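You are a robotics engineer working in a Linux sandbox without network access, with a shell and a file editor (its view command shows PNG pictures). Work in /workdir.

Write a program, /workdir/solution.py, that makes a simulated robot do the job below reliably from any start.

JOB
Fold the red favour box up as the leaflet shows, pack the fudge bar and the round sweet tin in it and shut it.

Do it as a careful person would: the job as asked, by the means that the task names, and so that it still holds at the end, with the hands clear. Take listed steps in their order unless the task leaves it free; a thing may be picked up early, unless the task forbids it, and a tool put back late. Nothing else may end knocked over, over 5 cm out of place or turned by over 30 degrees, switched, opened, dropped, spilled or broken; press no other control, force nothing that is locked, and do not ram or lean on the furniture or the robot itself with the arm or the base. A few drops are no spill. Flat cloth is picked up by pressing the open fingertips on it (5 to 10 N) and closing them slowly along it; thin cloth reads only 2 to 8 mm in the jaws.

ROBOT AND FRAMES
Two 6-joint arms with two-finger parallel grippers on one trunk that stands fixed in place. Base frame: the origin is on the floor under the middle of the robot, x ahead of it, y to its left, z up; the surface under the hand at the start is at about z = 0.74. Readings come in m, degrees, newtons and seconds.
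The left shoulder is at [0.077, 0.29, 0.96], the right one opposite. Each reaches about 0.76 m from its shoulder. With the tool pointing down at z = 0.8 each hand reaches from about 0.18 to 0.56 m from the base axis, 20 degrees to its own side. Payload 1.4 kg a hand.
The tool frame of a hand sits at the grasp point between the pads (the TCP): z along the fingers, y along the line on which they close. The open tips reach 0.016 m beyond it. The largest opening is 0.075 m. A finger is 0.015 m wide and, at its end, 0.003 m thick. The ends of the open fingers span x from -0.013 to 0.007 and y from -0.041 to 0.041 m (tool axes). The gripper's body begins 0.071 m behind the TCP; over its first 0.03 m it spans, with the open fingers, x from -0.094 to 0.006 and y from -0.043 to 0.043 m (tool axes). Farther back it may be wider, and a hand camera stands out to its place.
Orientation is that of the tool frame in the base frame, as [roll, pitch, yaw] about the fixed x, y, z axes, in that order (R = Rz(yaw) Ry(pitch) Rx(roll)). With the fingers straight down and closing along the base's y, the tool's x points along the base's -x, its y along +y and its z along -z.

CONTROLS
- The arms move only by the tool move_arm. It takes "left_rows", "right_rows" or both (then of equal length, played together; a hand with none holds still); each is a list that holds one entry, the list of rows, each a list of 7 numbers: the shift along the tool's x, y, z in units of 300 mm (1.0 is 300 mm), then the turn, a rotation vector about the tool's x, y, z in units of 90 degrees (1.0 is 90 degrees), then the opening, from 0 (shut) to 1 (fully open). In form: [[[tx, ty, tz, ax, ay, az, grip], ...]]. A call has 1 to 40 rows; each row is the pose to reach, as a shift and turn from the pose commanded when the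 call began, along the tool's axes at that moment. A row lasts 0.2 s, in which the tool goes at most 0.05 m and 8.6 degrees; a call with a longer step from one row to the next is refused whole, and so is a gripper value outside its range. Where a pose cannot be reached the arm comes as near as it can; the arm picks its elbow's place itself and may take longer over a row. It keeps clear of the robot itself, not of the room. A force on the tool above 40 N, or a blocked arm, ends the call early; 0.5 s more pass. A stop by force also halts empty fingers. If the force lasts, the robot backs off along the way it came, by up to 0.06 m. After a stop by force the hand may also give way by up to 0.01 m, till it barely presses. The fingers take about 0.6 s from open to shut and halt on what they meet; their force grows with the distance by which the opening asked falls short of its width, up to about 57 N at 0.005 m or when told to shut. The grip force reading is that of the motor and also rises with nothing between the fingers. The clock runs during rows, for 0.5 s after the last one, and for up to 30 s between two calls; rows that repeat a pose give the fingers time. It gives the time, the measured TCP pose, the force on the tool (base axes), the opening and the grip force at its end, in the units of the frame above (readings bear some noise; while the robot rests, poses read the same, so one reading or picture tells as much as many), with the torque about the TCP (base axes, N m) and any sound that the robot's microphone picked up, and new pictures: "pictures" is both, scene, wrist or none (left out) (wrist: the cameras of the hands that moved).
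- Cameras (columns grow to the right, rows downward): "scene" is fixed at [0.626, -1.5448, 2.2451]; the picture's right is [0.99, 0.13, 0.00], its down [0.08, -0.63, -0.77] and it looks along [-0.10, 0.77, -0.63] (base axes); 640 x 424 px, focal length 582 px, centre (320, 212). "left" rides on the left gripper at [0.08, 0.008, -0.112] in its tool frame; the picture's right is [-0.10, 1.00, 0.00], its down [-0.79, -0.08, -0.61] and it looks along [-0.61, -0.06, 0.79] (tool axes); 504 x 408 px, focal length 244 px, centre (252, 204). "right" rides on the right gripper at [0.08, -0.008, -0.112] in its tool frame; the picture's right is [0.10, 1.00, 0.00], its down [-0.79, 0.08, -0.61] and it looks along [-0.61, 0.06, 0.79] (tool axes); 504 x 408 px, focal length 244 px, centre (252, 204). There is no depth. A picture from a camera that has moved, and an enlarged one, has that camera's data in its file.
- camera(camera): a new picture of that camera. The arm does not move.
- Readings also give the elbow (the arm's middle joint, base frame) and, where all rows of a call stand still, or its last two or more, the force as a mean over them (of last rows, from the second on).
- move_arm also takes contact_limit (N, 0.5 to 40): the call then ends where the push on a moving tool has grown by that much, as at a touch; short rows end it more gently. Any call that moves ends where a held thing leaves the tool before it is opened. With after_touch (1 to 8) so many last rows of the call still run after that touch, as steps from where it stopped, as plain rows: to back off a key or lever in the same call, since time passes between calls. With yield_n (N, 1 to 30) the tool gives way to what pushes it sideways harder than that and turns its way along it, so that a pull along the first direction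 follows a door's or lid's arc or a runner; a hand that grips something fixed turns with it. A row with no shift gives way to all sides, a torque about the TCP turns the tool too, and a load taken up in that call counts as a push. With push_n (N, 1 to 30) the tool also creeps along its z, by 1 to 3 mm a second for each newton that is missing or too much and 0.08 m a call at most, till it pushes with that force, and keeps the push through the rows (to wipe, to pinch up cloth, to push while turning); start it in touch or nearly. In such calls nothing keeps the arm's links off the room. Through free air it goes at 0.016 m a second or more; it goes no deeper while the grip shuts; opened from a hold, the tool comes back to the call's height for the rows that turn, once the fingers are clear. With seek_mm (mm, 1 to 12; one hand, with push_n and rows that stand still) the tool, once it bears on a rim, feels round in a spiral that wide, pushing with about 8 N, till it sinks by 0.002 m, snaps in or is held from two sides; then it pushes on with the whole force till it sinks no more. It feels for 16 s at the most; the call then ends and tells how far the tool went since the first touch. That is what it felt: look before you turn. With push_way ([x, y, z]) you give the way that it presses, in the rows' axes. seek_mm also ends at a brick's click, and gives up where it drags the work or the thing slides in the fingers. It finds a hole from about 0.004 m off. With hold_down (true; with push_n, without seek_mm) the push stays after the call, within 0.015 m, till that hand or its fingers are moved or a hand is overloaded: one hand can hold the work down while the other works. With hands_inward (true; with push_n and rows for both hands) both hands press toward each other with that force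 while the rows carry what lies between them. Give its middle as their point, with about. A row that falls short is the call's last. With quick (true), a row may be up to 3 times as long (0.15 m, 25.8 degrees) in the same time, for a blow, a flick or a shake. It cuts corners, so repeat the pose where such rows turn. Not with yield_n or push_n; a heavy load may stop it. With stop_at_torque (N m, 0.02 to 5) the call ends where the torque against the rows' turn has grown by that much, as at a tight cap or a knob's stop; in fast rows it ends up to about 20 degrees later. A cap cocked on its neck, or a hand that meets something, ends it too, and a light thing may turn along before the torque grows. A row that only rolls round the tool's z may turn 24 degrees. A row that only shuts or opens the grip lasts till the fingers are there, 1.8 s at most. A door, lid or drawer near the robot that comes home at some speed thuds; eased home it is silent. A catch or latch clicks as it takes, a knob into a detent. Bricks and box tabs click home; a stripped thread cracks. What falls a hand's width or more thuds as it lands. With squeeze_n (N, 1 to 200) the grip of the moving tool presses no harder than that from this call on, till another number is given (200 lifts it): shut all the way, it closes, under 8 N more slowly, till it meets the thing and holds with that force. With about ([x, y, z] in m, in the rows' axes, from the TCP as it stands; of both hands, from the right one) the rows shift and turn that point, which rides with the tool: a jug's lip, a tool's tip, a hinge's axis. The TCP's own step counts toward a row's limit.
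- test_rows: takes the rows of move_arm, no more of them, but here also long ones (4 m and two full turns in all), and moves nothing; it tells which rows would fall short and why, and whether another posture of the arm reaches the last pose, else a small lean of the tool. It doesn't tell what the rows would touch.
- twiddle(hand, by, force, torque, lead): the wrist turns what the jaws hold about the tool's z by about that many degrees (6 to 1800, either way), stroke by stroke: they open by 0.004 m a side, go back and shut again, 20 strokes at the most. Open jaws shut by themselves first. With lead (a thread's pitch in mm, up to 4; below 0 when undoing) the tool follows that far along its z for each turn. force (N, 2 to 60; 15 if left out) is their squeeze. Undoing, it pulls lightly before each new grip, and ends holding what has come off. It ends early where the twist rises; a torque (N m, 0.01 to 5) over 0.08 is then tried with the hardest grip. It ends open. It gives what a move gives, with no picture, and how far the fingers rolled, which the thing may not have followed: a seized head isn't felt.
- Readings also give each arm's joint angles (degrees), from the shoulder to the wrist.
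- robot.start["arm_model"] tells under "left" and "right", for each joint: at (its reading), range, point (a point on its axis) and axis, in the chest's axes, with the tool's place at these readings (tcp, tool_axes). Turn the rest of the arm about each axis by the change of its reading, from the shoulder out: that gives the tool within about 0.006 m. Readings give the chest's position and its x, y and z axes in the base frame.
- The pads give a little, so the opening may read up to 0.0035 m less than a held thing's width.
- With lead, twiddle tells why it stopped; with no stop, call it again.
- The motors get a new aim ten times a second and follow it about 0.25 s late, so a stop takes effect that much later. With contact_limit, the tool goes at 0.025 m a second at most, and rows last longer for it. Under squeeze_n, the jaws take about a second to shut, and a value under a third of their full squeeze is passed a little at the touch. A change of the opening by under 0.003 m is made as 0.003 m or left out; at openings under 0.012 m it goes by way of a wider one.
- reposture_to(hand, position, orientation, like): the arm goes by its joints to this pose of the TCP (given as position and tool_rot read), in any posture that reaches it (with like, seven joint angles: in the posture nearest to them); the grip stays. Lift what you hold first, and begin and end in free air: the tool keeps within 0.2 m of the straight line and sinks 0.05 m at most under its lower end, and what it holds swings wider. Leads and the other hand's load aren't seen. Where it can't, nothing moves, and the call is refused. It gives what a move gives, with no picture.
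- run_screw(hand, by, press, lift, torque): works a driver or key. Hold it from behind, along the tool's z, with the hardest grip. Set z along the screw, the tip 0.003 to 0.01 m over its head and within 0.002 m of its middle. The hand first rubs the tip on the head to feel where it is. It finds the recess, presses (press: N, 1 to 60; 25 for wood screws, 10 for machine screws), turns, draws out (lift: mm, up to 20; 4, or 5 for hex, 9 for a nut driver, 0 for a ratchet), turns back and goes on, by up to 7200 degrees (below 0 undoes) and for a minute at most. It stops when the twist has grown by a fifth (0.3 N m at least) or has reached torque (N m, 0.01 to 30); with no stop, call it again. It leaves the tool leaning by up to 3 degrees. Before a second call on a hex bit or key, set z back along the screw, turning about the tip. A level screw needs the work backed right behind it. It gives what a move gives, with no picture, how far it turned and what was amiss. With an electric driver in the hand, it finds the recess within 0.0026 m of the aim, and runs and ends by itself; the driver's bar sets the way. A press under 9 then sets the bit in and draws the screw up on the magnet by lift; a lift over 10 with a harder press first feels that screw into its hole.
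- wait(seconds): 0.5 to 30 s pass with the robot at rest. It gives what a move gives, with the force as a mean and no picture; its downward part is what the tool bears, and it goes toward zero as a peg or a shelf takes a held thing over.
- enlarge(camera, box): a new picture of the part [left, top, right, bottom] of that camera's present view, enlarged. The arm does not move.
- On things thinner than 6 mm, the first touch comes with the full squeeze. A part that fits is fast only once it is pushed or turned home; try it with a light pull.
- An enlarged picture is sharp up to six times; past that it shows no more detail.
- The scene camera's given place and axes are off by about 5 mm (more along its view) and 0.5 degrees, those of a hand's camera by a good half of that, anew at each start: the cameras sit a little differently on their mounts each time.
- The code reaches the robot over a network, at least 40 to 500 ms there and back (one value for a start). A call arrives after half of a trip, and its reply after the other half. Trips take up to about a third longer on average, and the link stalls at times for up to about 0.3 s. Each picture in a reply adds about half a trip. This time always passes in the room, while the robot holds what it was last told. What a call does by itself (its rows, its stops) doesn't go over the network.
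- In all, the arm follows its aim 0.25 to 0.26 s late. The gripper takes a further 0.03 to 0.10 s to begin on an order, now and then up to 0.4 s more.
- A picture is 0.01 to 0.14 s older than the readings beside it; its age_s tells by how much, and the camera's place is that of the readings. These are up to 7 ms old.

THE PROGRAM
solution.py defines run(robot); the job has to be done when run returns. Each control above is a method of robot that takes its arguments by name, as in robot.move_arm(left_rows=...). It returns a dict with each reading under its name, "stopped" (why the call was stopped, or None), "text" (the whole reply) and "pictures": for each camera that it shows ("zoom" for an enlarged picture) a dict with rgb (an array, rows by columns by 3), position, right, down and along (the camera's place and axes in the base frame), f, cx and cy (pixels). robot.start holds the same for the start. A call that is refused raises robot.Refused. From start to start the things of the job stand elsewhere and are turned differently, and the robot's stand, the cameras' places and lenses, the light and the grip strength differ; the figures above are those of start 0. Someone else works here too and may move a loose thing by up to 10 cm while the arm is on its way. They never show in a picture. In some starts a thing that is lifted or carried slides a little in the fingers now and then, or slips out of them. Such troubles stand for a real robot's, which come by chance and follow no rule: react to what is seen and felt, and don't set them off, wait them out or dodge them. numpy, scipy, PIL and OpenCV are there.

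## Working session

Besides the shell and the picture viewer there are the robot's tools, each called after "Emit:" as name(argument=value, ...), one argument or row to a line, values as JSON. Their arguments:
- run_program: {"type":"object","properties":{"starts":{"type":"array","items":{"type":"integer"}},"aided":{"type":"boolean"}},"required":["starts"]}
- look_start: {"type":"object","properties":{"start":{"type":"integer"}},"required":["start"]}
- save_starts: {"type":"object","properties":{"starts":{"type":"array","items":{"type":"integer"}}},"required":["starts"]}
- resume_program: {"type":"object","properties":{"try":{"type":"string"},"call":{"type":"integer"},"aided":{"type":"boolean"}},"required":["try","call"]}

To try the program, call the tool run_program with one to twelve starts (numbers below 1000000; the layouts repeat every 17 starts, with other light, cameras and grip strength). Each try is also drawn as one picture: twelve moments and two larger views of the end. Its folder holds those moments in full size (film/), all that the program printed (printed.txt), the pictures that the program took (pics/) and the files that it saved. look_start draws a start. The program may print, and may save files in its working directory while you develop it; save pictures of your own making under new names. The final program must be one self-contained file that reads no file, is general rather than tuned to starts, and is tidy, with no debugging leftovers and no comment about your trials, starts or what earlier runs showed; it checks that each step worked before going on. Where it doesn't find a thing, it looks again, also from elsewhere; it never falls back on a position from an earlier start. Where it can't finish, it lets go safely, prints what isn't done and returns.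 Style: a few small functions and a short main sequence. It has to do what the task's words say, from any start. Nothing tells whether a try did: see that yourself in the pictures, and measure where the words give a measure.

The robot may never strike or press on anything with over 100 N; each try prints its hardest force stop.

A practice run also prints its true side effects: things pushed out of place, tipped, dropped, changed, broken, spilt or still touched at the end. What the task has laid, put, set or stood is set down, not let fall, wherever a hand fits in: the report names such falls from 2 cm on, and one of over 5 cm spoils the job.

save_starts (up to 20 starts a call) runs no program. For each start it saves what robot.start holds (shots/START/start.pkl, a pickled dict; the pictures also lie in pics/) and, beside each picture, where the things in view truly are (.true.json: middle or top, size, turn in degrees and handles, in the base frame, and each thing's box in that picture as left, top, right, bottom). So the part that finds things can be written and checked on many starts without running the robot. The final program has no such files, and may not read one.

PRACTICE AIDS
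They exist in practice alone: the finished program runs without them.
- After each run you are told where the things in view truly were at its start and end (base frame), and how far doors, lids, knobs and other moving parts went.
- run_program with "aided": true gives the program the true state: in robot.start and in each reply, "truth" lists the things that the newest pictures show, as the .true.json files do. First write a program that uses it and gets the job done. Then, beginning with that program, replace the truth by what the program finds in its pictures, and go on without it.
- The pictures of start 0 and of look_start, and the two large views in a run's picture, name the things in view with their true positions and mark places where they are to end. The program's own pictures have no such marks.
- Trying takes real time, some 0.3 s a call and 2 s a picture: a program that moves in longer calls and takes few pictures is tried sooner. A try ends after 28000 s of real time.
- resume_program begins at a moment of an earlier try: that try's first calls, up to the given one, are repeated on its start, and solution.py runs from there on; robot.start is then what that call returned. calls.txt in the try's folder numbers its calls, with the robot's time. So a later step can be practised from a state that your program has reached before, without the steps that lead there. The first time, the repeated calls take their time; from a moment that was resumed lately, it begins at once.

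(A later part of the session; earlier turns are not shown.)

Emit:
resume_program(
  try="077_start34",
  call=268,
  aided=true,
)

```text
start 34: the program ran to its end; ended at 540 s after 60 calls; force stops 0; side effects: favour left front ear is still touched; favour left back ear is still touched; picture: runs/078_start34/film.png
truly, at the start (base frame, m): red favour box middle [0.265, 0.124, 0.741], turned -60.0 degrees; fudge bar middle [0.551, -0.088, 0.758], turned -94.0 degrees; red favour box inside top [0.269, 0.126, 0.743], turned -60.0 degrees; round sweet tin middle [0.655, -0.102, 0.759], turned -98.0 degrees; red favour box back wall middle [0.351, 0.174, 0.741], turned to -0.0 degrees (shut 90.0, open 0.0); water jug middle [0.46, -0.7, 0.865], turned 135.0 degrees; red favour box front wall middle [0.18, 0.074, 0.741], turned to 0.0 degrees (shut 90.0, open 0.0); red favour box right outer wall middle [0.336, 0.002, 0.741], turned to 0.0 degrees (shut 90.0, open 0.0); red favour box right back ear middle [0.418, 0.057, 0.741], turned to 0.0 degrees (shut 90.0, open 0.0); red favour box left outer wall middle [0.194, 0.246, 0.741], turned to 0.0 degrees (shut 90.0, open 0.0); red favour box left back ear middle [0.282, 0.29, 0.741], turned to 0.0 degrees (shut 90.0, open 0.0); red favour box lid middle [0.435, 0.223, 0.741], turned to 0.0 degrees (shut 90.0, open 0.0); red favour box right wall top middle [0.354, -0.029, 0.741], turned to 0.0 degrees (shut 90.0, open 0.0); red favour box left wall top middle [0.176, 0.277, 0.741], turned to 0.0 degrees (shut 90.0, open 0.0); red favour box right front ear middle [0.249, -0.042, 0.741], turned to -0.0 degrees (shut 90.0, open 0.0); red favour box left front ear middle [0.113, 0.191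, 0.741], turned to -0.0 degrees (shut 90.0, open 0.0)
truly, at the end (base frame, m): red favour box middle [0.367, 0.147, 0.742], turned -84.0 degrees; fudge bar middle [0.551, -0.088, 0.758], turned -94.0 degrees; red favour box inside top [0.371, 0.147, 0.743], turned -84.0 degrees; round sweet tin middle [0.655, -0.102, 0.759], turned -98.0 degrees; red favour box right wall top middle [0.378, 0.043, 0.806], turned to 93.0 degrees (shut 90.0, open 0.0); red favour box left front ear middle [0.32, 0.252, 0.773], turned to 82.3 degrees (shut 90.0, open 0.0); red favour box left back ear middle [0.392, 0.258, 0.772], turned to 84.3 degrees (shut 90.0, open 0.0); red favour box right inner wall middle [0.378, 0.046, 0.774], turned to 86.3 degrees (shut 90.0, open 0.0); red favour box right outer wall middle [0.378, 0.039, 0.774], turned to 90.2 degrees (shut 90.0, open 0.0); red favour box right front ear middle [0.341, 0.039, 0.773], turned to 89.8 degrees (shut 90.0, open 0.0); red favour box right back ear middle [0.414, 0.046, 0.772], turned to 89.8 degrees (shut 90.0, open 0.0); red favour box right lid wing middle [0.445, 0.033, 0.873], turned to -1.3 degrees (shut 90.0, open 0.0); red favour box left outer wall middle [0.353, 0.287, 0.742], turned to 0.7 degrees (shut 90.0, open 0.0); red favour box left lid wing middle [0.421, 0.274, 0.873], turned to -1.4 degrees (shut 90.0, open 0.0); red favour box front wall middle [0.301, 0.14, 0.774], turned to 89.6 degrees (shut 90.0, open 0.0); red favour box back wall middle [0.433, 0.153, 0.774], turned to 91.2 degrees (shut 90.0, open 0.0)
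truly, parts that move: red favour box back wall turns from 90 (shut) to 0 (open) degrees: -0 at the start, -0 to 120.8 on the way, 91.2 at the end; red favour box front wall turns from 90 (shut) to 0 (open) degrees: 0 at the start, 0 to 136.6 on the way, 89.6 at the end; red favour box right outer wall turns from 90 (shut) to 0 (open) degrees: 0 at the start, -0.1 to 90.4 on the way, 90.2 at the end; red favour box right back ear turns from 90 (shut) to 0 (open) degrees: 0 at the start, 0 to 90 on the way, 89.8 at the end; red favour box left outer wall turns from 90 (shut) to 0 (open) degrees: 0 at the start, 0 to 4.8 on the way, 0.7 at the end; red favour box left back ear turns from 90 (shut) to 0 (open) degrees: 0 at the start, 0 to 86.6 on the way, 84.3 at the end; red favour box lid turns from 90 (shut) to 0 (open) degrees: 0 at the start, -1.3 to 7.7 on the way, -1.2 at the end; red favour box right wall top turns from 90 (shut) to 0 (open) degrees: 0 at the start, -0.1 to 94.1 on the way, 93 at the end
```

```bash
cd /workdir/dev; cat ../runs/078*/log.txt | cut -c1-130
```

```text
+ 271 look st_prop 0.81  d 1 0 0 fw:74/74
! 275 look take_hold 0.81  d 1 0 0 riw:8/1
+ 279 look confirm 0.86  d 1 0 0
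. 280 take_hold r 56 -74 29 e 1 2 -1 F 0 -1 0 w2.3/57 [359 147 -84] 
. 281 end_front r 57 -60 29 e 1 7 -1 F 1 -1 9 w2.3/57 [368 147 -85] fw:88 
+ 285 look confirm 0.86  d 2 1 0
. 287 rop_walls l -111 -5 57 e -2 -6 -5 F 1 3 18 w74.7/0 [367 147 -84] bw:92 l:-1 rbe:88 lbe:86 
. 288 let_go r 76 -69 81 e -3 0 2 F -2 3 -1 w40.3/0  
+ 291 look prop_walls 0.87  d 1 1 -1 fw:89/88 bw:92/92 row:41/42
+ 295 look confirm 0.84  d 1 1 -1
. 296 roll_flap r 96 4 11 e -1 4 1 F 2 -2 2 w26.5/1  rfe:90 row:90 rwt:77 riw:86 
. 297 roke_down r 104 4 13 e -1 4 -2 F 0 1 -3 w8.5/57  rwt:68 riw:112 
. 298 clench r 104 3 13 e -1 3 -2 F 0 2 -2 w8.7/30  
. 299 clench r 104 3 13 e -1 3 -2 F -2 1 -2 w8.7/30  
. 300 clench r 104 3 14 e -1 3 -1 F -4 2 -2 w8.5/57  
. 301 roke_down r 113 1 5 e 9 -2 -8 F -3 -4 24 w8.7/30  
. 302 roke_down r 115 -1 0 e 11 -4 -6 F -4 -6 30 w8.7/24  rwt:71 riw:109 lfe:84 
. 303 roke_down r 115 -1 0 e 11 -4 -6 F -4 -5 31 w8.7/24  rwt:74 riw:106 
. 304 roke_down r 115 0 -2 e 11 -4 -8 F -5 -3 27 w9.2/18  rwt:76 riw:104 
. 305 roke_down r 108 5 6 e -7 5 5 F -3 -1 11 w9.0/18  
. 306 roke_down r 107 4 6 e -1 -1 0 F 1 0 -2 w20.0/0  
. 307 roll_flap r 104 0 18 e -1 0 -1 F 0 0 -2 w20.0/0  
. 308 roke_down r 105 -1 18 e 0 -1 3 F -1 2 9 w8.5/57  
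. 309 clench r 104 -1 17 e -1 -1 2 F 4 -4 8 w8.7/30  
. 310 clench r 104 -1 17 e -1 -1 2 F 5 -3 8 w8.7/30  
. 311 clench r 105 0 17 e 0 0 2 F 2 -3 7 w8.5/57  
. 312 roke_down r 113 -2 13 e 8 -2 -4 F -5 -2 24 w8.7/30  
. 313 roke_down r 115 -4 7 e 10 -4 -5 F -6 -2 30 w9.0/23  
. 314 roke_down r 115 -4 7 e 10 -4 -6 F -5 -2 29 w9.0/24  rwt:79 riw:101 
!NOTE 315 heard: click, click
. 315 roke_down r 115 -4 1 e 9 -4 -6 F -5 -1 27 w9.4/20  
. 316 roke_down r 108 1 9 e -7 5 5 F 2 -5 13 w9.0/18  
. 317 roke_down r 103 4 10 e -5 2 1 F 3 -2 0 w20.0/0  
. 318 roll_flap r 102 3 95 e -3 3 0 F -1 0 -2 w45.1/0  
+ 322 look confirm 0.93*  d 1 1 -1
. 324 bear_down r 104 -5 65 e 3 -5 -5 F 2 -4 18 w0.0/39  rwt:83 riw:97 
. 325 bear_down r 106 -5 62 e 5 -5 -8 F 4 -4 23 w0.0/39  rwt:94 riw:86 lbe:84 
. 326 bear_down r 105 -6 62 e 4 -6 -8 F 4 -4 21 w0.0/39  
. 327 bear_down r 108 -7 58 e 7 -7 -12 F 3 -4 25 w0.0/39  
. 328 atten_top r 76 -5 87 e -3 1 1 F -1 0 -2 w0.0/39  
MARK prop 328 t=540 [367 147 -84] fw:90 bw:91 lfe:82 lbe:84
```

```bash
cd /workdir/dev; cat >> exp.py <<'E'
def st_prop2(rig):
    rig.look();prop_walls(rig);a=rig.left;G=a.goal
    for fy in (3,6,9,12):
        if tang('back wall')>90.7:
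            a.move(Step(G,JAWS,rig.box[:3,:3]@(0,fy,-30),mm(-30,0,-11)));rig.view('scene');print('M',fy,tang('front wall'),tang('back wall'))
    roll_flap(rig.right)
E
python3 go.py real 34 prop2 from=look0271@077
```

```text
resume try 077_start34 call 268
```

Emit:
resume_program(
  try="077_start34",
  call=268,
  aided=true,
)

```text
start 34: the program ran to its end; ended at 557 s after 78 calls; force stops 1, the hardest at 40 N; side effects: favour right side is still touched; favour right inner is still touched; favour left front ear is still touched; favour left back ear is still touched; picture: runs/079_start34/film.png
truly, at the start (base frame, m): red favour box middle [0.265, 0.124, 0.741], turned -60.0 degrees; fudge bar middle [0.551, -0.088, 0.758], turned -94.0 degrees; red favour box inside top [0.269, 0.126, 0.743], turned -60.0 degrees; round sweet tin middle [0.655, -0.102, 0.759], turned -98.0 degrees; red favour box back wall middle [0.351, 0.174, 0.741], turned to -0.0 degrees (shut 90.0, open 0.0); water jug middle [0.46, -0.7, 0.865], turned 135.0 degrees; red favour box front wall middle [0.18, 0.074, 0.741], turned to 0.0 degrees (shut 90.0, open 0.0); red favour box right outer wall middle [0.336, 0.002, 0.741], turned to 0.0 degrees (shut 90.0, open 0.0); red favour box right back ear middle [0.418, 0.057, 0.741], turned to 0.0 degrees (shut 90.0, open 0.0); red favour box left outer wall middle [0.194, 0.246, 0.741], turned to 0.0 degrees (shut 90.0, open 0.0); red favour box left back ear middle [0.282, 0.29, 0.741], turned to 0.0 degrees (shut 90.0, open 0.0); red favour box lid middle [0.435, 0.223, 0.741], turned to 0.0 degrees (shut 90.0, open 0.0); red favour box right wall top middle [0.354, -0.029, 0.741], turned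 to 0.0 degrees (shut 90.0, open 0.0); red favour box left wall top middle [0.176, 0.277, 0.741], turned to 0.0 degrees (shut 90.0, open 0.0); red favour box right front ear middle [0.249, -0.042, 0.741], turned to -0.0 degrees (shut 90.0, open 0.0); red favour box left front ear middle [0.113, 0.191, 0.741], turned to -0.0 degrees (shut 90.0, open 0.0)
truly, at the end (base frame, m): red favour box middle [0.372, 0.124, 0.76], turned -84.0 degrees; fudge bar middle [0.551, -0.088, 0.758], turned -94.0 degrees; red favour box inside top [0.376, 0.125, 0.762], turned -84.0 degrees; round sweet tin middle [0.655, -0.102, 0.759], turned -98.0 degrees; red favour box right inner wall middle [0.379, 0.05, 0.831], turned to 79.6 degrees (shut 90.0, open 0.0); red favour box right wall top middle [0.382, 0.021, 0.846], turned to 41.7 degrees (shut 90.0, open 0.0); red favour box right outer wall middle [0.383, 0.018, 0.811], turned to 80.9 degrees (shut 90.0, open 0.0); red favour box right front ear middle [0.344, 0.022, 0.81], turned to 88.8 degrees (shut 90.0, open 0.0); red favour box right back ear middle [0.422, 0.03, 0.812], turned to 88.1 degrees (shut 90.0, open 0.0); red favour box left back ear middle [0.402, 0.25, 0.774], turned to 63.3 degrees (shut 90.0, open 0.0); red favour box left front ear middle [0.322, 0.234, 0.773], turned to 78.2 degrees (shut 90.0, open 0.0); red favour box left outer wall middle [0.357, 0.263, 0.742], turned to 9.2 degrees (shut 90.0, open 0.0); red favour box left lid wing middle [0.439, 0.273, 0.868], turned to -1.4 degrees (shut 90.0, open 0.0); red favour box left wall top middle [0.354, 0.298, 0.741], turned to 0.9 degrees (shut 90.0, open 0.0); red favour box right lid wing middle [0.463, 0.035, 0.909], turned to 0.7 degrees (shut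 90.0, open 0.0); red favour box front wall middle [0.304, 0.122, 0.792], turned to 88.1 degrees (shut 90.0, open 0.0)
truly, parts that move: red favour box back wall turns from 90 (shut) to 0 (open) degrees: -0 at the start, -0 to 92 on the way, 88.7 at the end; red favour box front wall turns from 90 (shut) to 0 (open) degrees: 0 at the start, 0 to 91.8 on the way, 88.1 at the end; red favour box right outer wall turns from 90 (shut) to 0 (open) degrees: 0 at the start, 0 to 90.3 on the way, 80.9 at the end; red favour box right back ear turns from 90 (shut) to 0 (open) degrees: 0 at the start, 0 to 89.8 on the way, 88.1 at the end; red favour box left outer wall turns from 90 (shut) to 0 (open) degrees: 0 at the start, 0 to 9.5 on the way, 9.2 at the end; red favour box left back ear turns from 90 (shut) to 0 (open) degrees: 0 at the start, 0 to 85.1 on the way, 63.3 at the end; red favour box lid turns from 90 (shut) to 0 (open) degrees: 0 at the start, -1.5 to 0 on the way, -1.4 at the end; red favour box right wall top turns from 90 (shut) to 0 (open) degrees: 0 at the start, 0 to 71.3 on the way, 41.7 at the end
```

```bash
cd /workdir/dev; cat ../runs/079*/log.txt | grep -v clench | cut -c1-130 | tail -n +7
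```

```text
. 287 rop_walls l -111 -5 57 e -2 -6 -5 F -1 3 20 w74.7/0  bw:92 l:-2 rbe:88 lbe:85 
. 288 let_go r 75 -70 80 e -3 0 1 F -2 2 -1 w40.3/0  
+ 291 look prop_walls 0.86  d 1 1 0 fw:88/88 bw:92/92 row:41/42
. 292 st_prop2 l -111 -3 57 e -3 -4 -5 F 0 1 20 w74.3/0  
M 3 88.2 91.9
. 294 st_prop2 l -112 -1 57 e -4 -3 -5 F 1 -5 18 w74.5/0  
M 6 89.4 90.8
. 296 st_prop2 l -112 0 57 e -4 -1 -5 F 1 -6 21 w74.5/0  fw:90 bw:90 
M 9 90.5 89.8
! 301 look confirm 0.87  d 1 1 0 riw:7/1
. 302 roll_flap r 97 4 10 e 0 4 0 F 3 -2 1 w26.5/1 [371 147 -85] rfe:90 row:89 rwt:71 riw:92 
. 303 roke_down r 105 3 13 e 0 3 -2 F -2 2 0 w8.7/25 [370 147 -85 z1 t1] rwt:68 riw:112 
. 307 roke_down r 113 0 5 e 9 -3 -8 F -5 0 23 w8.5/39 [370 147 -85] 
. 308 roke_down r 115 -1 0 e 11 -4 -5 F -3 -3 29 w8.5/40  
. 309 roke_down r 116 -2 -1 e 11 -5 -1 F -4 -3 36 w8.5/40  lbe:83 
. 310 roke_down r 116 -2 -1 e 11 -5 -1 F -4 -3 36 w8.5/40  
. 311 roke_down r 108 4 9 e -8 6 7 F -1 0 6 w8.5/40  
. 312 roke_down r 103 5 11 e -5 1 2 F -1 0 0 w19.6/1  rwt:65 riw:106 
. 313 roll_flap r 101 4 19 e -4 4 0 F -1 1 -3 w19.8/1 [370 147 -85 z3 t1] 
. 314 roke_down r 105 1 14 e 0 1 -1 F 3 -3 -1 w8.5/50 [370 147 -85] riw:115 
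. 318 roke_down r 113 -1 9 e 8 -2 -5 F -6 0 22 w8.5/30  
. 319 roke_down r 115 -2 3 e 11 -3 -6 F -3 -6 30 w8.7/24  rwt:67 
. 320 roke_down r 115 -2 3 e 11 -3 -6 F -4 -4 29 w8.7/23  riw:112 
. 321 roke_down r 115 0 -4 e 10 -1 -7 F -6 -2 26 w9.2/15 [371 146 -85] rwt:69 
. 322 roke_down r 108 3 2 e -7 4 3 F -3 3 8 w9.0/15  
. 323 roke_down r 110 3 3 e 2 -1 2 F -2 3 0 w20.0/0  
. 324 roll_flap r 101 2 21 e -4 2 2 F -2 1 -3 w20.0/1 [371 146 -85 z3 t1] rwt:60 riw:108 
. 325 roke_down r 106 1 16 e 1 1 1 F -1 -1 1 w8.5/44 [371 146 -85] rwt:64 riw:116 
. 329 roke_down r 114 -2 10 e 8 -2 -5 F -8 -2 22 w8.5/30  
. 330 roke_down r 116 -3 5 e 9 -4 -5 F -6 -3 29 w8.7/24  lbe:81 
. 331 roke_down r 116 -3 4 e 9 -4 -5 F -7 -3 29 w8.7/24  rwt:66 riw:114 
. 332 roke_down r 115 -1 -3 e 8 -1 -7 F -5 -2 24 w9.2/16  lfe:84 
. 333 roke_down r 109 3 2 e -6 4 1 F -4 0 5 w9.0/14  rwt:68 riw:112 
. 334 roke_down r 110 2 2 e 1 -1 0 F 1 -1 3 w19.8/0  
. 335 roll_flap r 100 2 18 e -5 2 -1 F -2 2 -3 w20.0/1 [371 146 -85 z2 t1] rwt:60 riw:108 
. 336 roke_down r 105 1 15 e 0 1 0 F 2 -1 3 w8.5/45 [371 146 -85] rwt:63 riw:116 
. 340 roke_down r 115 -1 8 e 9 -2 -6 F -6 0 26 w8.5/30  
. 341 roke_down r 116 -2 4 e 11 -3 -4 F -4 -3 29 w8.7/24  
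. 342 roke_down r 117 -2 2 e 11 -3 -2 F -3 -4 35 w8.7/24  rwt:67 riw:113 
!NOTE 343 stopped in row 2 (right hand):  at 40 N 
. 343 roke_down r 109 3 9 e 0 0 0 F 2 -5 12 w9.0/18  
. 344 roke_down r 109 4 10 e 0 1 -2 F 0 -3 4 w9.0/18  
. 345 roke_down r 111 2 3 e 2 -2 -7 F 0 -2 2 w20.0/0 [372 146 -85] rwt:64 
. 346 roll_flap r 109 0 86 e 4 0 -9 F 0 -1 -1 w44.9/1 [372 124 -84 z20 t10] fw:88 row:81 rwt:42 riw:80 lfe:78 lbe:64 low:10 
MARK prop2 346 t=557 [372 124 -84 z20 t10] fw:88 bw:89 rfe:89 rbe:88 row:81 rwt:42 riw:80 lfe:78 lbe:64 low:10
```

```bash
cd /workdir/dev; grep clench ../runs/079*/log.txt | head -3 | cut -c1-80; cat >> exp.py <<'E'
def st_prop3(rig):
    global stroke_down
    def stroke_down(*a): raise RuntimeError
    rig.look();prop_walls(rig);roll_flap(rig.right)
E
python3 go.py real 34 prop3 from=look0271@077 set="SPLIT=('roll_flap',)"
```

```text
. 304 clench r 104 3 13 e -1 3 -2 F -4 5 0 w8.5/40 [370 147 -85] 
. 305 clench r 105 3 13 e 0 3 -2 F -5 5 -1 w8.5/40 [370 147 -85 z1 t1] 
. 306 clench r 105 3 13 e 0 3 -2 F -4 4 1 w8.5/40  
resume try 077_start34 call 268
```

Emit:
resume_program(
  try="077_start34",
  call=268,
  aided=true,
)

```text
start 34: the program ran to its end; ended at 508 s after 37 calls; force stops 0; side effects: favour right side is still touched; favour right inner is still touched; favour left front ear is still touched; favour left back ear is still touched; picture: runs/080_start34/film.png
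truly, at the start (base frame, m): red favour box middle [0.265, 0.124, 0.741], turned -60.0 degrees; fudge bar middle [0.551, -0.088, 0.758], turned -94.0 degrees; red favour box inside top [0.269, 0.126, 0.743], turned -60.0 degrees; round sweet tin middle [0.655, -0.102, 0.759], turned -98.0 degrees; red favour box back wall middle [0.351, 0.174, 0.741], turned to -0.0 degrees (shut 90.0, open 0.0); water jug middle [0.46, -0.7, 0.865], turned 135.0 degrees; red favour box front wall middle [0.18, 0.074, 0.741], turned to 0.0 degrees (shut 90.0, open 0.0); red favour box right outer wall middle [0.336, 0.002, 0.741], turned to 0.0 degrees (shut 90.0, open 0.0); red favour box right back ear middle [0.418, 0.057, 0.741], turned to 0.0 degrees (shut 90.0, open 0.0); red favour box left outer wall middle [0.194, 0.246, 0.741], turned to 0.0 degrees (shut 90.0, open 0.0); red favour box left back ear middle [0.282, 0.29, 0.741], turned to 0.0 degrees (shut 90.0, open 0.0); red favour box lid middle [0.435, 0.223, 0.741], turned to 0.0 degrees (shut 90.0, open 0.0); red favour box right wall top middle [0.354, -0.029, 0.741], turned to 0.0 degrees (shut 90.0, open 0.0); red favour box left wall top middle [0.176, 0.277, 0.741], turned to 0.0 degrees (shut 90.0, open 0.0); red favour box right front ear middle [0.249, -0.042, 0.741], turned to -0.0 degrees (shut 90.0, open 0.0); red favour box left front ear middle [0.113, 0.191, 0.741], turned to -0.0 degrees (shut 90.0, open 0.0)
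truly, at the end (base frame, m): red favour box middle [0.367, 0.147, 0.742], turned -84.0 degrees; fudge bar middle [0.551, -0.088, 0.758], turned -94.0 degrees; red favour box inside top [0.371, 0.147, 0.743], turned -84.0 degrees; round sweet tin middle [0.655, -0.102, 0.759], turned -98.0 degrees; red favour box right inner wall middle [0.376, 0.054, 0.778], turned to 89.0 degrees (shut 90.0, open 0.0); red favour box right outer wall middle [0.378, 0.039, 0.775], turned to 88.8 degrees (shut 90.0, open 0.0); red favour box right front ear middle [0.341, 0.039, 0.773], turned to 89.5 degrees (shut 90.0, open 0.0); red favour box right wall top middle [0.378, 0.042, 0.808], turned to 75.2 degrees (shut 90.0, open 0.0); red favour box right back ear middle [0.413, 0.046, 0.773], turned to 89.6 degrees (shut 90.0, open 0.0); red favour box left front ear middle [0.319, 0.251, 0.773], turned to 84.7 degrees (shut 90.0, open 0.0); red favour box left back ear middle [0.391, 0.26, 0.772], turned to 80.8 degrees (shut 90.0, open 0.0); red favour box left outer wall middle [0.352, 0.287, 0.742], turned to 0.8 degrees (shut 90.0, open 0.0); red favour box left lid wing middle [0.419, 0.275, 0.873], turned to -1.4 degrees (shut 90.0, open 0.0); red favour box front wall middle [0.3, 0.14, 0.774], turned to 89.8 degrees (shut 90.0, open 0.0); red favour box back wall middle [0.432, 0.154, 0.774], turned to 91.3 degrees (shut 90.0, open 0.0); red favour box left wall top middle [0.349, 0.323, 0.742], turned to 1.0 degrees (shut 90.0, open 0.0)
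truly, parts that move: red favour box back wall turns from 90 (shut) to 0 (open) degrees: -0 at the start, -0 to 92 on the way, 91.3 at the end; red favour box front wall turns from 90 (shut) to 0 (open) degrees: 0 at the start, 0 to 89.8 on the way, 89.8 at the end; red favour box right outer wall turns from 90 (shut) to 0 (open) degrees: 0 at the start, 0 to 90.4 on the way, 88.8 at the end; red favour box right back ear turns from 90 (shut) to 0 (open) degrees: 0 at the start, 0 to 90 on the way, 89.6 at the end; red favour box left outer wall turns from 90 (shut) to 0 (open) degrees: 0 at the start, 0 to 0.9 on the way, 0.8 at the end; red favour box left back ear turns from 90 (shut) to 0 (open) degrees: 0 at the start, 0 to 81.8 on the way, 80.8 at the end; red favour box lid turns from 90 (shut) to 0 (open) degrees: 0 at the start, -1.4 to 0 on the way, -1.4 at the end; red favour box right wall top turns from 90 (shut) to 0 (open) degrees: 0 at the start, 0 to 79 on the way, 75.2 at the end
```

```bash
cd /workdir/dev; cat ../runs/080*/log.txt | grep '^\. .*roll_flap' | cut -c1-150
```

```text
. 296 roll_flap <7 -2 7|-1 -10 -1> r 198 -1 62 e 1 -1 -2 F 0 2 -2 w0.0/42  
. 297 roll_flap <7 -2 7|-1 -10 -1> r 160 -2 86 e -2 -2 0 F 1 0 -3 w20.0/0  row:65 
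. 298 roll_flap <5 -3 8|-2 -9 -3> r 135 -2 87 e -2 -2 1 F 2 -1 -1 w60.0/0 [367 147 -84 z2 t1] rfe:89 row:87 rwt:6 riw:6 rlw:-3 
. 299 roll_flap <3 -5 8|-2 -9 -5> r 112 -4 68 e 3 -4 -3 F 4 -3 3 w74.7/0 [367 147 -84] row:90 rwt:54 riw:14 
. 300 roll_flap <1 -6 8|-1 -8 -6> r 104 -3 62 e -2 -1 1 F 5 -4 5 w75.0/0  rwt:67 riw:24 
. 301 roll_flap <0 -6 8|0 -8 -6> r 100 1 50 e -9 1 1 F 1 -2 3 w75.0/0  rwt:70 riw:46 
. 302 roll_flap <0 -6 8|0 -8 -6> r 101 5 39 e -8 5 1 F 1 -1 2 w58.2/1  riw:62 
. 303 roll_flap <0 -5 9|0 -9 -5> r 95 4 28 e -4 4 1 F 1 -2 4 w34.7/0  row:88 rwt:79 riw:70 
. 304 roll_flap <0 -4 9|0 -9 -4> r 97 2 9 e 0 2 -1 F 3 -2 2 w26.2/1  rwt:75 riw:89 
. 305 roll_flap <0 -4 9|0 -9 -4> r 97 2 9 e 0 2 -1 F 3 -3 1 w26.2/1  
```

```bash
cd /workdir/dev; cat > /tmp/e.py <<'E'
from ed import *
s=open(path('g')).read();i=s.index('    arm = rig.left\n    hold(rig.right, 90)');j=s.index('def roll_flap')
open(path('g'),'w').write(s[:i]+'''    def prop(backward):
        return bar(88, raised=0)._replace(force=rig.box[:3, :3] @ (0, backward, -30), point=mm(-30, 0, -11))

    arm, backward = rig.left, 5
    hold(rig.right, 86)
    approach(arm, bar(rig.angle("back wall"), above=0.02))
    arm.trim()
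    start = rig.angle("back wall")
    arm.move(bar(start, 0, 0.003), bar(start, 10), bar(start / 2 + 46, 12), bar(92, 14), bar(88, 15, raised=0), prop(0))
    let_go(rig.right)
    for _ in range(3):
        arm.move(prop(backward))
        rig.expect({"front wall": 88, "back wall": 89, "right outer wall": rig.angle("right outer wall")})
        rig.look()
        uneven = rig.angle("back wall") - rig.angle("front wall")
        if abs(uneven) < 2.5:
            break
        backward += np.clip(uneven, -6, 4)
    for crease, least in (("front wall", 83), ("back wall", 83), ("right outer wall", 25)):
        require(rig, crease, least)


'''+s[j:])
sub('g','''"""Stand the front and the back wall upright, and keep''','''"""Stand the front and the back wall just short of upright, and keep''')
E
./py /tmp/e.py; python3 go.py real 34 prop from=look0271@077
```

```text
resume try 077_start34 call 268
```

Emit:
resume_program(
  try="077_start34",
  call=268,
  aided=true,
)

```text
start 34: the program ran to its end; ended at 529 s after 56 calls; force stops 0; side effects: favour left front ear is still touched; favour left back ear is still touched; picture: runs/081_start34/film.png
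truly, at the start (base frame, m): red favour box middle [0.265, 0.124, 0.741], turned -60.0 degrees; fudge bar middle [0.551, -0.088, 0.758], turned -94.0 degrees; red favour box inside top [0.269, 0.126, 0.743], turned -60.0 degrees; round sweet tin middle [0.655, -0.102, 0.759], turned -98.0 degrees; red favour box back wall middle [0.351, 0.174, 0.741], turned to -0.0 degrees (shut 90.0, open 0.0); water jug middle [0.46, -0.7, 0.865], turned 135.0 degrees; red favour box front wall middle [0.18, 0.074, 0.741], turned to 0.0 degrees (shut 90.0, open 0.0); red favour box right outer wall middle [0.336, 0.002, 0.741], turned to 0.0 degrees (shut 90.0, open 0.0); red favour box right back ear middle [0.418, 0.057, 0.741], turned to 0.0 degrees (shut 90.0, open 0.0); red favour box left outer wall middle [0.194, 0.246, 0.741], turned to 0.0 degrees (shut 90.0, open 0.0); red favour box left back ear middle [0.282, 0.29, 0.741], turned to 0.0 degrees (shut 90.0, open 0.0); red favour box lid middle [0.435, 0.223, 0.741], turned to 0.0 degrees (shut 90.0, open 0.0); red favour box right wall top middle [0.354, -0.029, 0.741], turned to 0.0 degrees (shut 90.0, open 0.0); red favour box left wall top middle [0.176, 0.277, 0.741], turned to 0.0 degrees (shut 90.0, open 0.0); red favour box right front ear middle [0.249, -0.042, 0.741], turned to -0.0 degrees (shut 90.0, open 0.0); red favour box left front ear middle [0.113, 0.191, 0.741], turned to -0.0 degrees (shut 90.0, open 0.0)
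truly, at the end (base frame, m): red favour box middle [0.367, 0.146, 0.742], turned -85.0 degrees; fudge bar middle [0.551, -0.088, 0.758], turned -94.0 degrees; red favour box inside top [0.371, 0.146, 0.743], turned -85.0 degrees; round sweet tin middle [0.655, -0.102, 0.759], turned -98.0 degrees; red favour box right wall top middle [0.376, 0.041, 0.806], turned to 92.9 degrees (shut 90.0, open 0.0); red favour box left front ear middle [0.321, 0.252, 0.773], turned to 81.9 degrees (shut 90.0, open 0.0); red favour box left back ear middle [0.396, 0.259, 0.774], turned to 80.5 degrees (shut 90.0, open 0.0); red favour box right inner wall middle [0.376, 0.045, 0.774], turned to 86.5 degrees (shut 90.0, open 0.0); red favour box right outer wall middle [0.376, 0.038, 0.774], turned to 89.6 degrees (shut 90.0, open 0.0); red favour box right front ear middle [0.339, 0.038, 0.773], turned to 89.6 degrees (shut 90.0, open 0.0); red favour box right back ear middle [0.413, 0.044, 0.774], turned to 89.6 degrees (shut 90.0, open 0.0); red favour box right lid wing middle [0.449, 0.031, 0.873], turned to -0.7 degrees (shut 90.0, open 0.0); red favour box left outer wall middle [0.356, 0.286, 0.742], turned to 0.7 degrees (shut 90.0, open 0.0); red favour box left lid wing middle [0.429, 0.273, 0.873], turned to -1.4 degrees (shut 90.0, open 0.0); red favour box front wall middle [0.3, 0.141, 0.774], turned to 88.9 degrees (shut 90.0, open 0.0); red favour box back wall middle [0.434, 0.151, 0.774], turned to 88.4 degrees (shut 90.0, open 0.0)
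truly, parts that move: red favour box back wall turns from 90 (shut) to 0 (open) degrees: -0 at the start, -0 to 92 on the way, 88.4 at the end; red favour box front wall turns from 90 (shut) to 0 (open) degrees: 0 at the start, 0 to 89.4 on the way, 88.9 at the end; red favour box right outer wall turns from 90 (shut) to 0 (open) degrees: 0 at the start, 0 to 90.4 on the way, 89.6 at the end; red favour box right back ear turns from 90 (shut) to 0 (open) degrees: 0 at the start, 0 to 90 on the way, 89.6 at the end; red favour box left outer wall turns from 90 (shut) to 0 (open) degrees: 0 at the start, 0 to 0.9 on the way, 0.7 at the end; red favour box left back ear turns from 90 (shut) to 0 (open) degrees: 0 at the start, 0 to 84.2 on the way, 80.5 at the end; red favour box lid turns from 90 (shut) to 0 (open) degrees: 0 at the start, -1.4 to 0 on the way, -1.3 at the end; red favour box right wall top turns from 90 (shut) to 0 (open) degrees: 0 at the start, 0 to 94.1 on the way, 92.9 at the end
```

```bash
cd /workdir/dev; cat ../runs/081*/log.txt | grep -v clench | cut -c1-120 | tail -n +5
```

```text
. 281 end_front r 58 -63 29 e 2 6 -2 F 0 -1 9 w2.3/57 [367 146 -84] fw:84 
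+ 285 look confirm 0.83  d 1 1 -1
. 287 rop_walls l -110 -8 57 e -1 -9 -5 F -1 0 21 w74.5/0  bw:92 l:-1 rbe:88 lbe:84 
. 288 let_go r 76 -74 80 e -4 0 2 F -3 1 0 w40.3/0  
. 289 rop_walls l -111 -6 58 e -2 -8 -4 F 0 -5 19 w74.3/0  
+ 292 look prop_walls 0.89  d 1 1 -1 fw:85/85 bw:91/91 row:42/42
. 293 rop_walls l -111 -2 58 e -3 -3 -4 F 0 -6 21 w74.3/0 [367 147 -85] fw:89 bw:88 
+ 296 look prop_walls 0.88  d 0 0 0 fw:89/89 bw:86/87 row:41/42
. 297 rop_walls l -112 -2 57 e -3 -3 -5 F 0 -8 24 w74.3/0  lfe:83 
+ 300 look prop_walls 0.86  d 1 0 0 fw:89/89 bw:86/87 row:41/42
+ 304 look confirm 0.84  d 1 1 0
!NOTE 305 stopped in row 32 (right hand): the held thing left the tool
. 307 roll_flap r 96 2 10 e -1 2 0 F -1 3 1 w26.2/1  rfe:90 row:89 rwt:90 riw:74 
. 308 roke_down r 105 1 13 e 0 1 -2 F -4 5 -3 w8.5/57 [367 146 -85] rwt:75 riw:105 lbe:82 
. 312 roke_down r 113 0 6 e 9 -1 -7 F -3 0 18 w8.7/30  
!NOTE 313 heard: click, click
. 313 roke_down r 115 -2 0 e 11 -4 -6 F -3 -4 26 w9.0/24  rwt:80 riw:100 
. 314 roke_down r 108 3 8 e -7 5 5 F 1 -2 11 w9.0/23  
. 315 roke_down r 105 3 8 e -3 0 0 F -1 2 0 w20.0/0  
. 316 roll_flap r 102 3 94 e -3 3 -1 F -1 0 -2 w44.9/0  
+ 320 look confirm 0.88  d 1 1 -1
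. 322 bear_down r 105 -2 65 e 4 -2 -5 F 1 -3 14 w0.0/40  rwt:85 riw:94 
. 323 bear_down r 106 -4 60 e 5 -4 -10 F 5 -7 24 w0.0/41  rwt:94 riw:86 
. 324 atten_top r 78 -3 86 e -1 3 0 F 1 0 -2 w0.0/41  
MARK prop 324 t=529 [367 146 -85] fw:89 bw:88 lfe:82 lbe:80
```

```bash
cd /workdir/dev; ls; wc -l src/*.py; cat go.py; ls /workdir | head -30
```

```text
base.py
brief
bw.py
dbg.py
ed.py
exp.py
fake.py
ge.py
go.py
gs.py
harness.py
kin.py
last.sh
lay.py
ld.py
logs
mv.py
old
ov.py
pc.py
pl.py
plr.py
py
rect.py
rl.py
rm.py
rm2.py
rooms.pkl
sc.py
sim.py
src
t.py
t2.py
tr.py
tun.py
two
util.py
v1.py
vt.py
way.py
  240 src/a_geom.py
  281 src/b_vision.py
  312 src/c_motion.py
  152 src/d_room.py
  200 src/e_rig.py
  236 src/f_handling.py
  370 src/g_folding.py
  191 src/h_main.py
 1982 total
"""go.py real|local START[,START] stage,stage [from=mark[@rundir]] [set=code] [k=v sim options]"""
import sys,os,glob,zlib,base64,pickle,re,time
os.environ['OPENBLAS_NUM_THREADS']='1'
sys.path.insert(0,'/workdir/dev')
mode,starts,todo=sys.argv[1],sys.argv[2].split(','),sys.argv[3].split(',');opt=dict(a.split('=',1) for a in sys.argv[4:]);start=int(starts[0])
frm=opt.pop('from',None);cols=int(opt.pop('cols',4));exp=opt.pop('exp','exp.py');show=opt.pop('v','.?!M');wd=opt.pop('wd',f'/tmp/loc{start}');res=''
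if frm:
    M=[]
    for s in starts:
        if mode=='local': f=f'{wd}/mark_{frm}.pkl'
        elif frm.startswith('look'): f=glob.glob(f"/workdir/runs/{frm.split('@')[1]}*_start{s}/{frm.split('@')[0]}.pkl")[0]
        else: f=sorted(glob.glob(f"/workdir/runs/{frm.split('@')[1] if '@' in frm else ''}*_start{s}/mark_{frm.split('@')[0]}.pkl"))[-1]
        M.append(pickle.load(open(f,'rb')))
        if frm.startswith('look'): M[-1].pop('views');M[-1]['room']=pickle.load(open(sorted(glob.glob(f'/workdir/runs/*_start{s}/mark_*.pkl'),key=os.path.getmtime)[-1],'rb'))['room']
        if mode=='real': print('resume try',f.split('/')[-2],'call',M[-1]['dev']['n'])
    res=base64.b64encode(zlib.compress(pickle.dumps(M))).decode()
src=''.join(open(f).read() for f in sorted(glob.glob('/workdir/dev/src/*.py')))+open('/workdir/dev/harness.py').read()+open('/workdir/dev/'+exp).read()+f'\nSTART={start}\nTODO={todo!r}\nRESUME={res!r}\n'+opt.pop('set','')+'\n'
if mode=='real': open('/workdir/solution.py','w').write(src);sys.exit()
import sim,util
os.makedirs(wd,exist_ok=True);os.chdir(wd)
for f in glob.glob('*.png')+glob.glob('look*'): os.remove(f)
open('prog.py','w').write(src);t0=time.time()
robot=pickle.load(open(f'sim_{frm}.pkl','rb')) if frm else sim.Sim(start,**{k:eval(v) for k,v in opt.items()})
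G={};exec(compile(src,wd+'/prog.py','exec'),G);G['run'](robot)
print(''.join(l for l in open('log.txt') if (l[0] in show or l[0] not in '.+?!M') and not re.match(r'\. \d+ (end_front|let_go)',l)),f'real {time.time()-t0:.0f}s')
f=sorted(glob.glob('z*.png'),key=lambda s:int(re.findall(r'\d+',s)[0]))
if f: util.montage(f,cols,'/workdir/pics/z.png')
dev
pics
runs
shots
solution.py
start0
```

```bash
cd /workdir/dev; cat src/h_main.py
```

```text
# ---------------------------------------------------------------- packing

LID_FLAPS = np.concatenate([np.linspace(mm(x, -65, 10), mm(*end, 10)) for x in (-98, 98) for end in ((0, -65), (x, 65))])


def seen_in_box(arm, name):
    """Look down into the box for a pale patch that the other thing does not account for, and note how it lies."""
    rig, (other,) = arm.rig, set(GOODS) - {name}
    watch(arm, apply(rig.box, mm(0, -60, 270)), apply(rig.box, 0.06 * Y), point=rig.tracker.mounts[arm.hand][:3, 3])
    view = rig.view(arm.hand)
    grid = apply(rig.box, level_grid((rig.room.things[name][2, 3] - TABLE) * Z, 0.08, 0.002) * (1, 0.7, 1))
    pale = rectify(view, rig.tracker.camera(view, rig.tracker.state), ~view.red, grid) > 0.5
    pale = ndimage.median_filter(pale, 7) & (rig.room.gap_to(other, grid) > 0.012)
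    if pale.mean() < 0.04:
        return False
    along = np.linalg.eigh(np.cov(grid[pale].T))[1][:, -1] if name == "fudge bar" else rig.box[:3, 0]
    rig.room.things[name] = pose(grid[pale].mean(0), bearing(along[1], along[0]) * Z)
    return True


def reach_to(arm, places):
    return norm((places - FOOT[arm.hand])[..., :2], axis=-1)


def places_in_box(rig, name):
    """Poses that a thing may have in the box: beside the other thing or, if that lies in the way, on it."""
    other, = set(GOODS) - {name}
    place = rig.box @ pose((-0.036 * np.sign((inv(rig.box) @ rig.room.things[other])[0, 3]), 0.004, CARD / 2))
    height = SIZES[name][2] + SIZES[other][2] * (rig.room.gap_to(other, place[:3, 3]) < 0.027)
    return place @ pose(height * Z) @ spin(Z, (78, 90, 102, 258, 270, 282) if name == "fudge bar" else range(0, 360, 30))


def places_at_hand(arm):
    """Poses for the load on the nearest bare spot of the table that is in easy reach and clear of the box's last place."""
    room, spots = arm.rig.room, PLAN[::2, ::2].reshape(-1, 3)
    free = np.min([room.gap(spots), room.to_edge[cell_of(spots)], 0.66 - reach_to(arm, spots), spots[:, 0] - 0.2,
                   norm((spots - np.mean(SHUT_ZONE[:2], 0))[:, :2], axis=1) - 0.13], 0)
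    spot = spots[(norm(spots - arm.tool[:3, 3], axis=1) - 10 * free.clip(max=0.08)).argmin()]
    return pose(spot + SIZES[arm.load] * Z) @ spin(Z, range(0, 360, 15))


def lowering(poses, height, jaws):
    return [Step(pose(above * Z) @ poses, jaws, holding=True) for above in (height, 0)]


def plan_grip(arm, name):
    """Steps to hover over a thing and to get round it: in a grip that also does in the box, or else in any."""
    rig, (length, width, height) = arm.rig, SIZES[name]
    grips = tips_at((0.005 - height) * Z, closing_along(Y)[closing_along(Y)[:, 2, 2] < -cos(52)])
    puts = lowering(places_in_box(rig, name)[:, None] @ grips, 0.085, width + 0.014)
    costs = sum(arm.strain(step)[1].sum(0) for step in puts).reshape(-1, len(grips)).min(0)
    picks = rig.room.things[name] @ spin(Z, range(0, 180, 180 if length > width else 10))
    choices = [grips[costs < costs.min() + 10]]
    for off_middle, skew in ((0.25, 1), (0.5, 1), (0.5, 20), (0.5, 38), (0.5, 43)):
        ends = pose(np.outer((-off_middle, 0, off_middle), (length - width) * X) + 0.003 * Z)[:, None]
        choices.append((ends @ spin(Z, (-skew, skew))).reshape(-1, 1, 4, 4) @ grips)
    for choice in choices:
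        with suppress(Failed):
            arm.makeshift = choice is not choices[0]
            return arm.plan(*lowering(picks[:, None] @ choice.reshape(-1, 4, 4), 0.055, JAWS), limit=110)
    raise Failed(f"the {name} cannot be gripped where it lies")


def pick_up(arm, name):
    """Hover over a thing on the table, look at it closely and take it."""
    rig = arm.rig
    above, grip = plan_grip(arm, name)
    planned = rig.room.things[name]
    arm.travel(above)
    rig.sight(name, planned[:3, 3], 0.06)
    moved = inv(planned) @ rig.room.things[name]
    if norm(moved[:3, 3]) > 0.02 or abs(moved[0, 1]) > sin(10):
        raise Failed(f"the {name} has moved")
    take(arm, name, planned @ pose(moved[:3, 3], ((turn_of(moved)[2] + 90) % 180 - 90) * Z) @ inv(planned) @ grip.pose)


def take(arm, name, grip):
    """Go down round a thing, grip it lightly and lift it."""
    for height in (0.025, 0):
        arm.move(Step(pose(height * Z) @ grip, JAWS))
        arm.trim()
    arm.grip_lightly(Step(grip), SQUEEZE[name])
    arm.load, arm.grasp = name, inv(pose(arm.rig.room.things[name][:3, 3], bearing(-grip[0, 1], grip[1, 1]) * Z)) @ grip
    arm.grasp[1, 3] = 0
    arm.move(Step(pose(0.04 * Z) @ grip))


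def set_down(arm, places):
    """Set the load down at one of these poses and lift the hand off it. Held by one end it may hang, so it is drawn out flat."""
    overhang = -3 * apply(arm.grasp, TIP * Z) * X
    *arc, down, off = approach(arm, *(Step(places @ pose(share * overhang + height * Z) @ arm.grasp, holding=True)
                                      for share, height in ((1, 0.085), (0.4, 0.06), (0, 0.015), (0, 0), (0, 0.085))))
    arm.move(*arc)
    arm.trim()
    arm.move(Step(down.pose, 0, -2 * Z), pace=0.004)
    arm.rig.room.things[arm.load] = down.pose @ inv(arm.grasp)
    arm.load, jaws = None, arm.width + 0.014
    arm.move(*(step._replace(jaws=jaws) for step in (down, down, off)), squeeze_n=200)


def take_from_wall(arm, name):
    """Take a thing in the box up again if it lies where the lid's flaps go and the hand can get at it."""
    if arm.rig.room.gap_to(name, apply(arm.rig.box, LID_FLAPS)).min() < 0.008:
        with suppress(Failed):
            above, grip = plan_grip(arm, name)
            arm.travel(above)
            take(arm, name, grip.pose)
            arm.makeshift = False


def bring_to_hand(arm, name):
    """Fetch a thing from the edge of the arm's reach, with the box out of the way."""
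    if reach_to(arm, arm.rig.room.things[name][:3, 3]) > 0.645:
        if not arm.load:
            carry(arm.other, ASIDE_ZONE)
            locate(arm.rig, name)
            pick_up(arm, name)
        set_down(arm, places_at_hand(arm))


def pack(arm):
    """Put the nearer of the goods that are still outside into the box; one that lies awkwardly is first brought to hand."""
    rig = arm.rig
    name = arm.load or min(rig.unpacked, key=lambda good: reach_to(arm, rig.room.things[good][:3, 3]))
    if not arm.load:
        carry(arm, SHUT_ZONE, 3)
    for hand in rig.arms:
        let_go(hand)
    stand_by(arm.other)
    rig.look()
    for _ in range(4):
        if not arm.load and norm((rig.room.things[name] - rig.box)[:2, 3]) < 0.17 and seen_in_box(arm, name):
            take_from_wall(arm, name)
            if not arm.load:
                return rig.unpacked.remove(name)
        if not arm.load:
            locate(rig, name)
            pick_up(arm, name)
        set_down(arm, places_at_hand(arm) if arm.makeshift else places_in_box(rig, name))
    raise Failed(f"the {name} is not in the box")


# ---------------------------------------------------------------- the job

def clear_hands(rig):
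    """Let go of the box and take the empty hands away from it."""
    for arm in sorted(rig.arms, key=lambda arm: arm.has_box):
        with suppress(Failed):
            let_go(arm)
        with suppress(Failed):
            if not arm.load:
                jaws, close = min(arm.width + 0.015, JAWS), arm.clearance(arm.joints, arm.width).min() < 0.05
                arm.move(Step(arm.tool, jaws), Step(arm.tool @ pose(-0.05 * close * Z), jaws), squeeze_n=200)
        with suppress(Failed):
            if not arm.load:
                stand_by(arm)


def attempt(rig, step, *arguments):
    """Do a step; where it fails, stand back, look at the box anew and try again."""
    for tries_left in (4, 3, 2, 1, 0):
        try:
            return step(*arguments)
        except Failed as trouble:
            if not tries_left:
                raise
            print(f"Trying again: {trouble}.")
            clear_hands(rig)
            rig.expect({crease: min(rig.angle(crease), SPRUNG_BACK.get(crease, 90)) for crease in CREASES - rig.known.keys()})
            with suppress(Failed):
                rig.look(0.6, 0.3, 180)


def run(robot):
    rig = Rig(robot)
    left, right = rig.arms
    steps = [(survey, rig), (fold_front_wall, rig), (fold_back_wall, rig), (fold_all_ears, rig),
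             (fold_side, right), (fold_side, left), (fold_wing, left), (fold_wing, right), (fold_tuck, rig),
             (bring_to_hand, right, "fudge bar"), (carry, right, SHUT_ZONE), (pack, right), (pack, right), (shut_lid, rig)]
    try:
        while steps:
            attempt(rig, *steps[0])
            del steps[0]
        print("The box is folded, packed and shut.")
    except Failed as trouble:
        print(f"Stopped, as {trouble}. Not done:", ", ".join(step.__name__.replace("_", " ") for step, *_ in steps))
        with suppress(Failed):
            if right.load:
                set_down(right, rig.room.things[right.load])
    clear_hands(rig)
```

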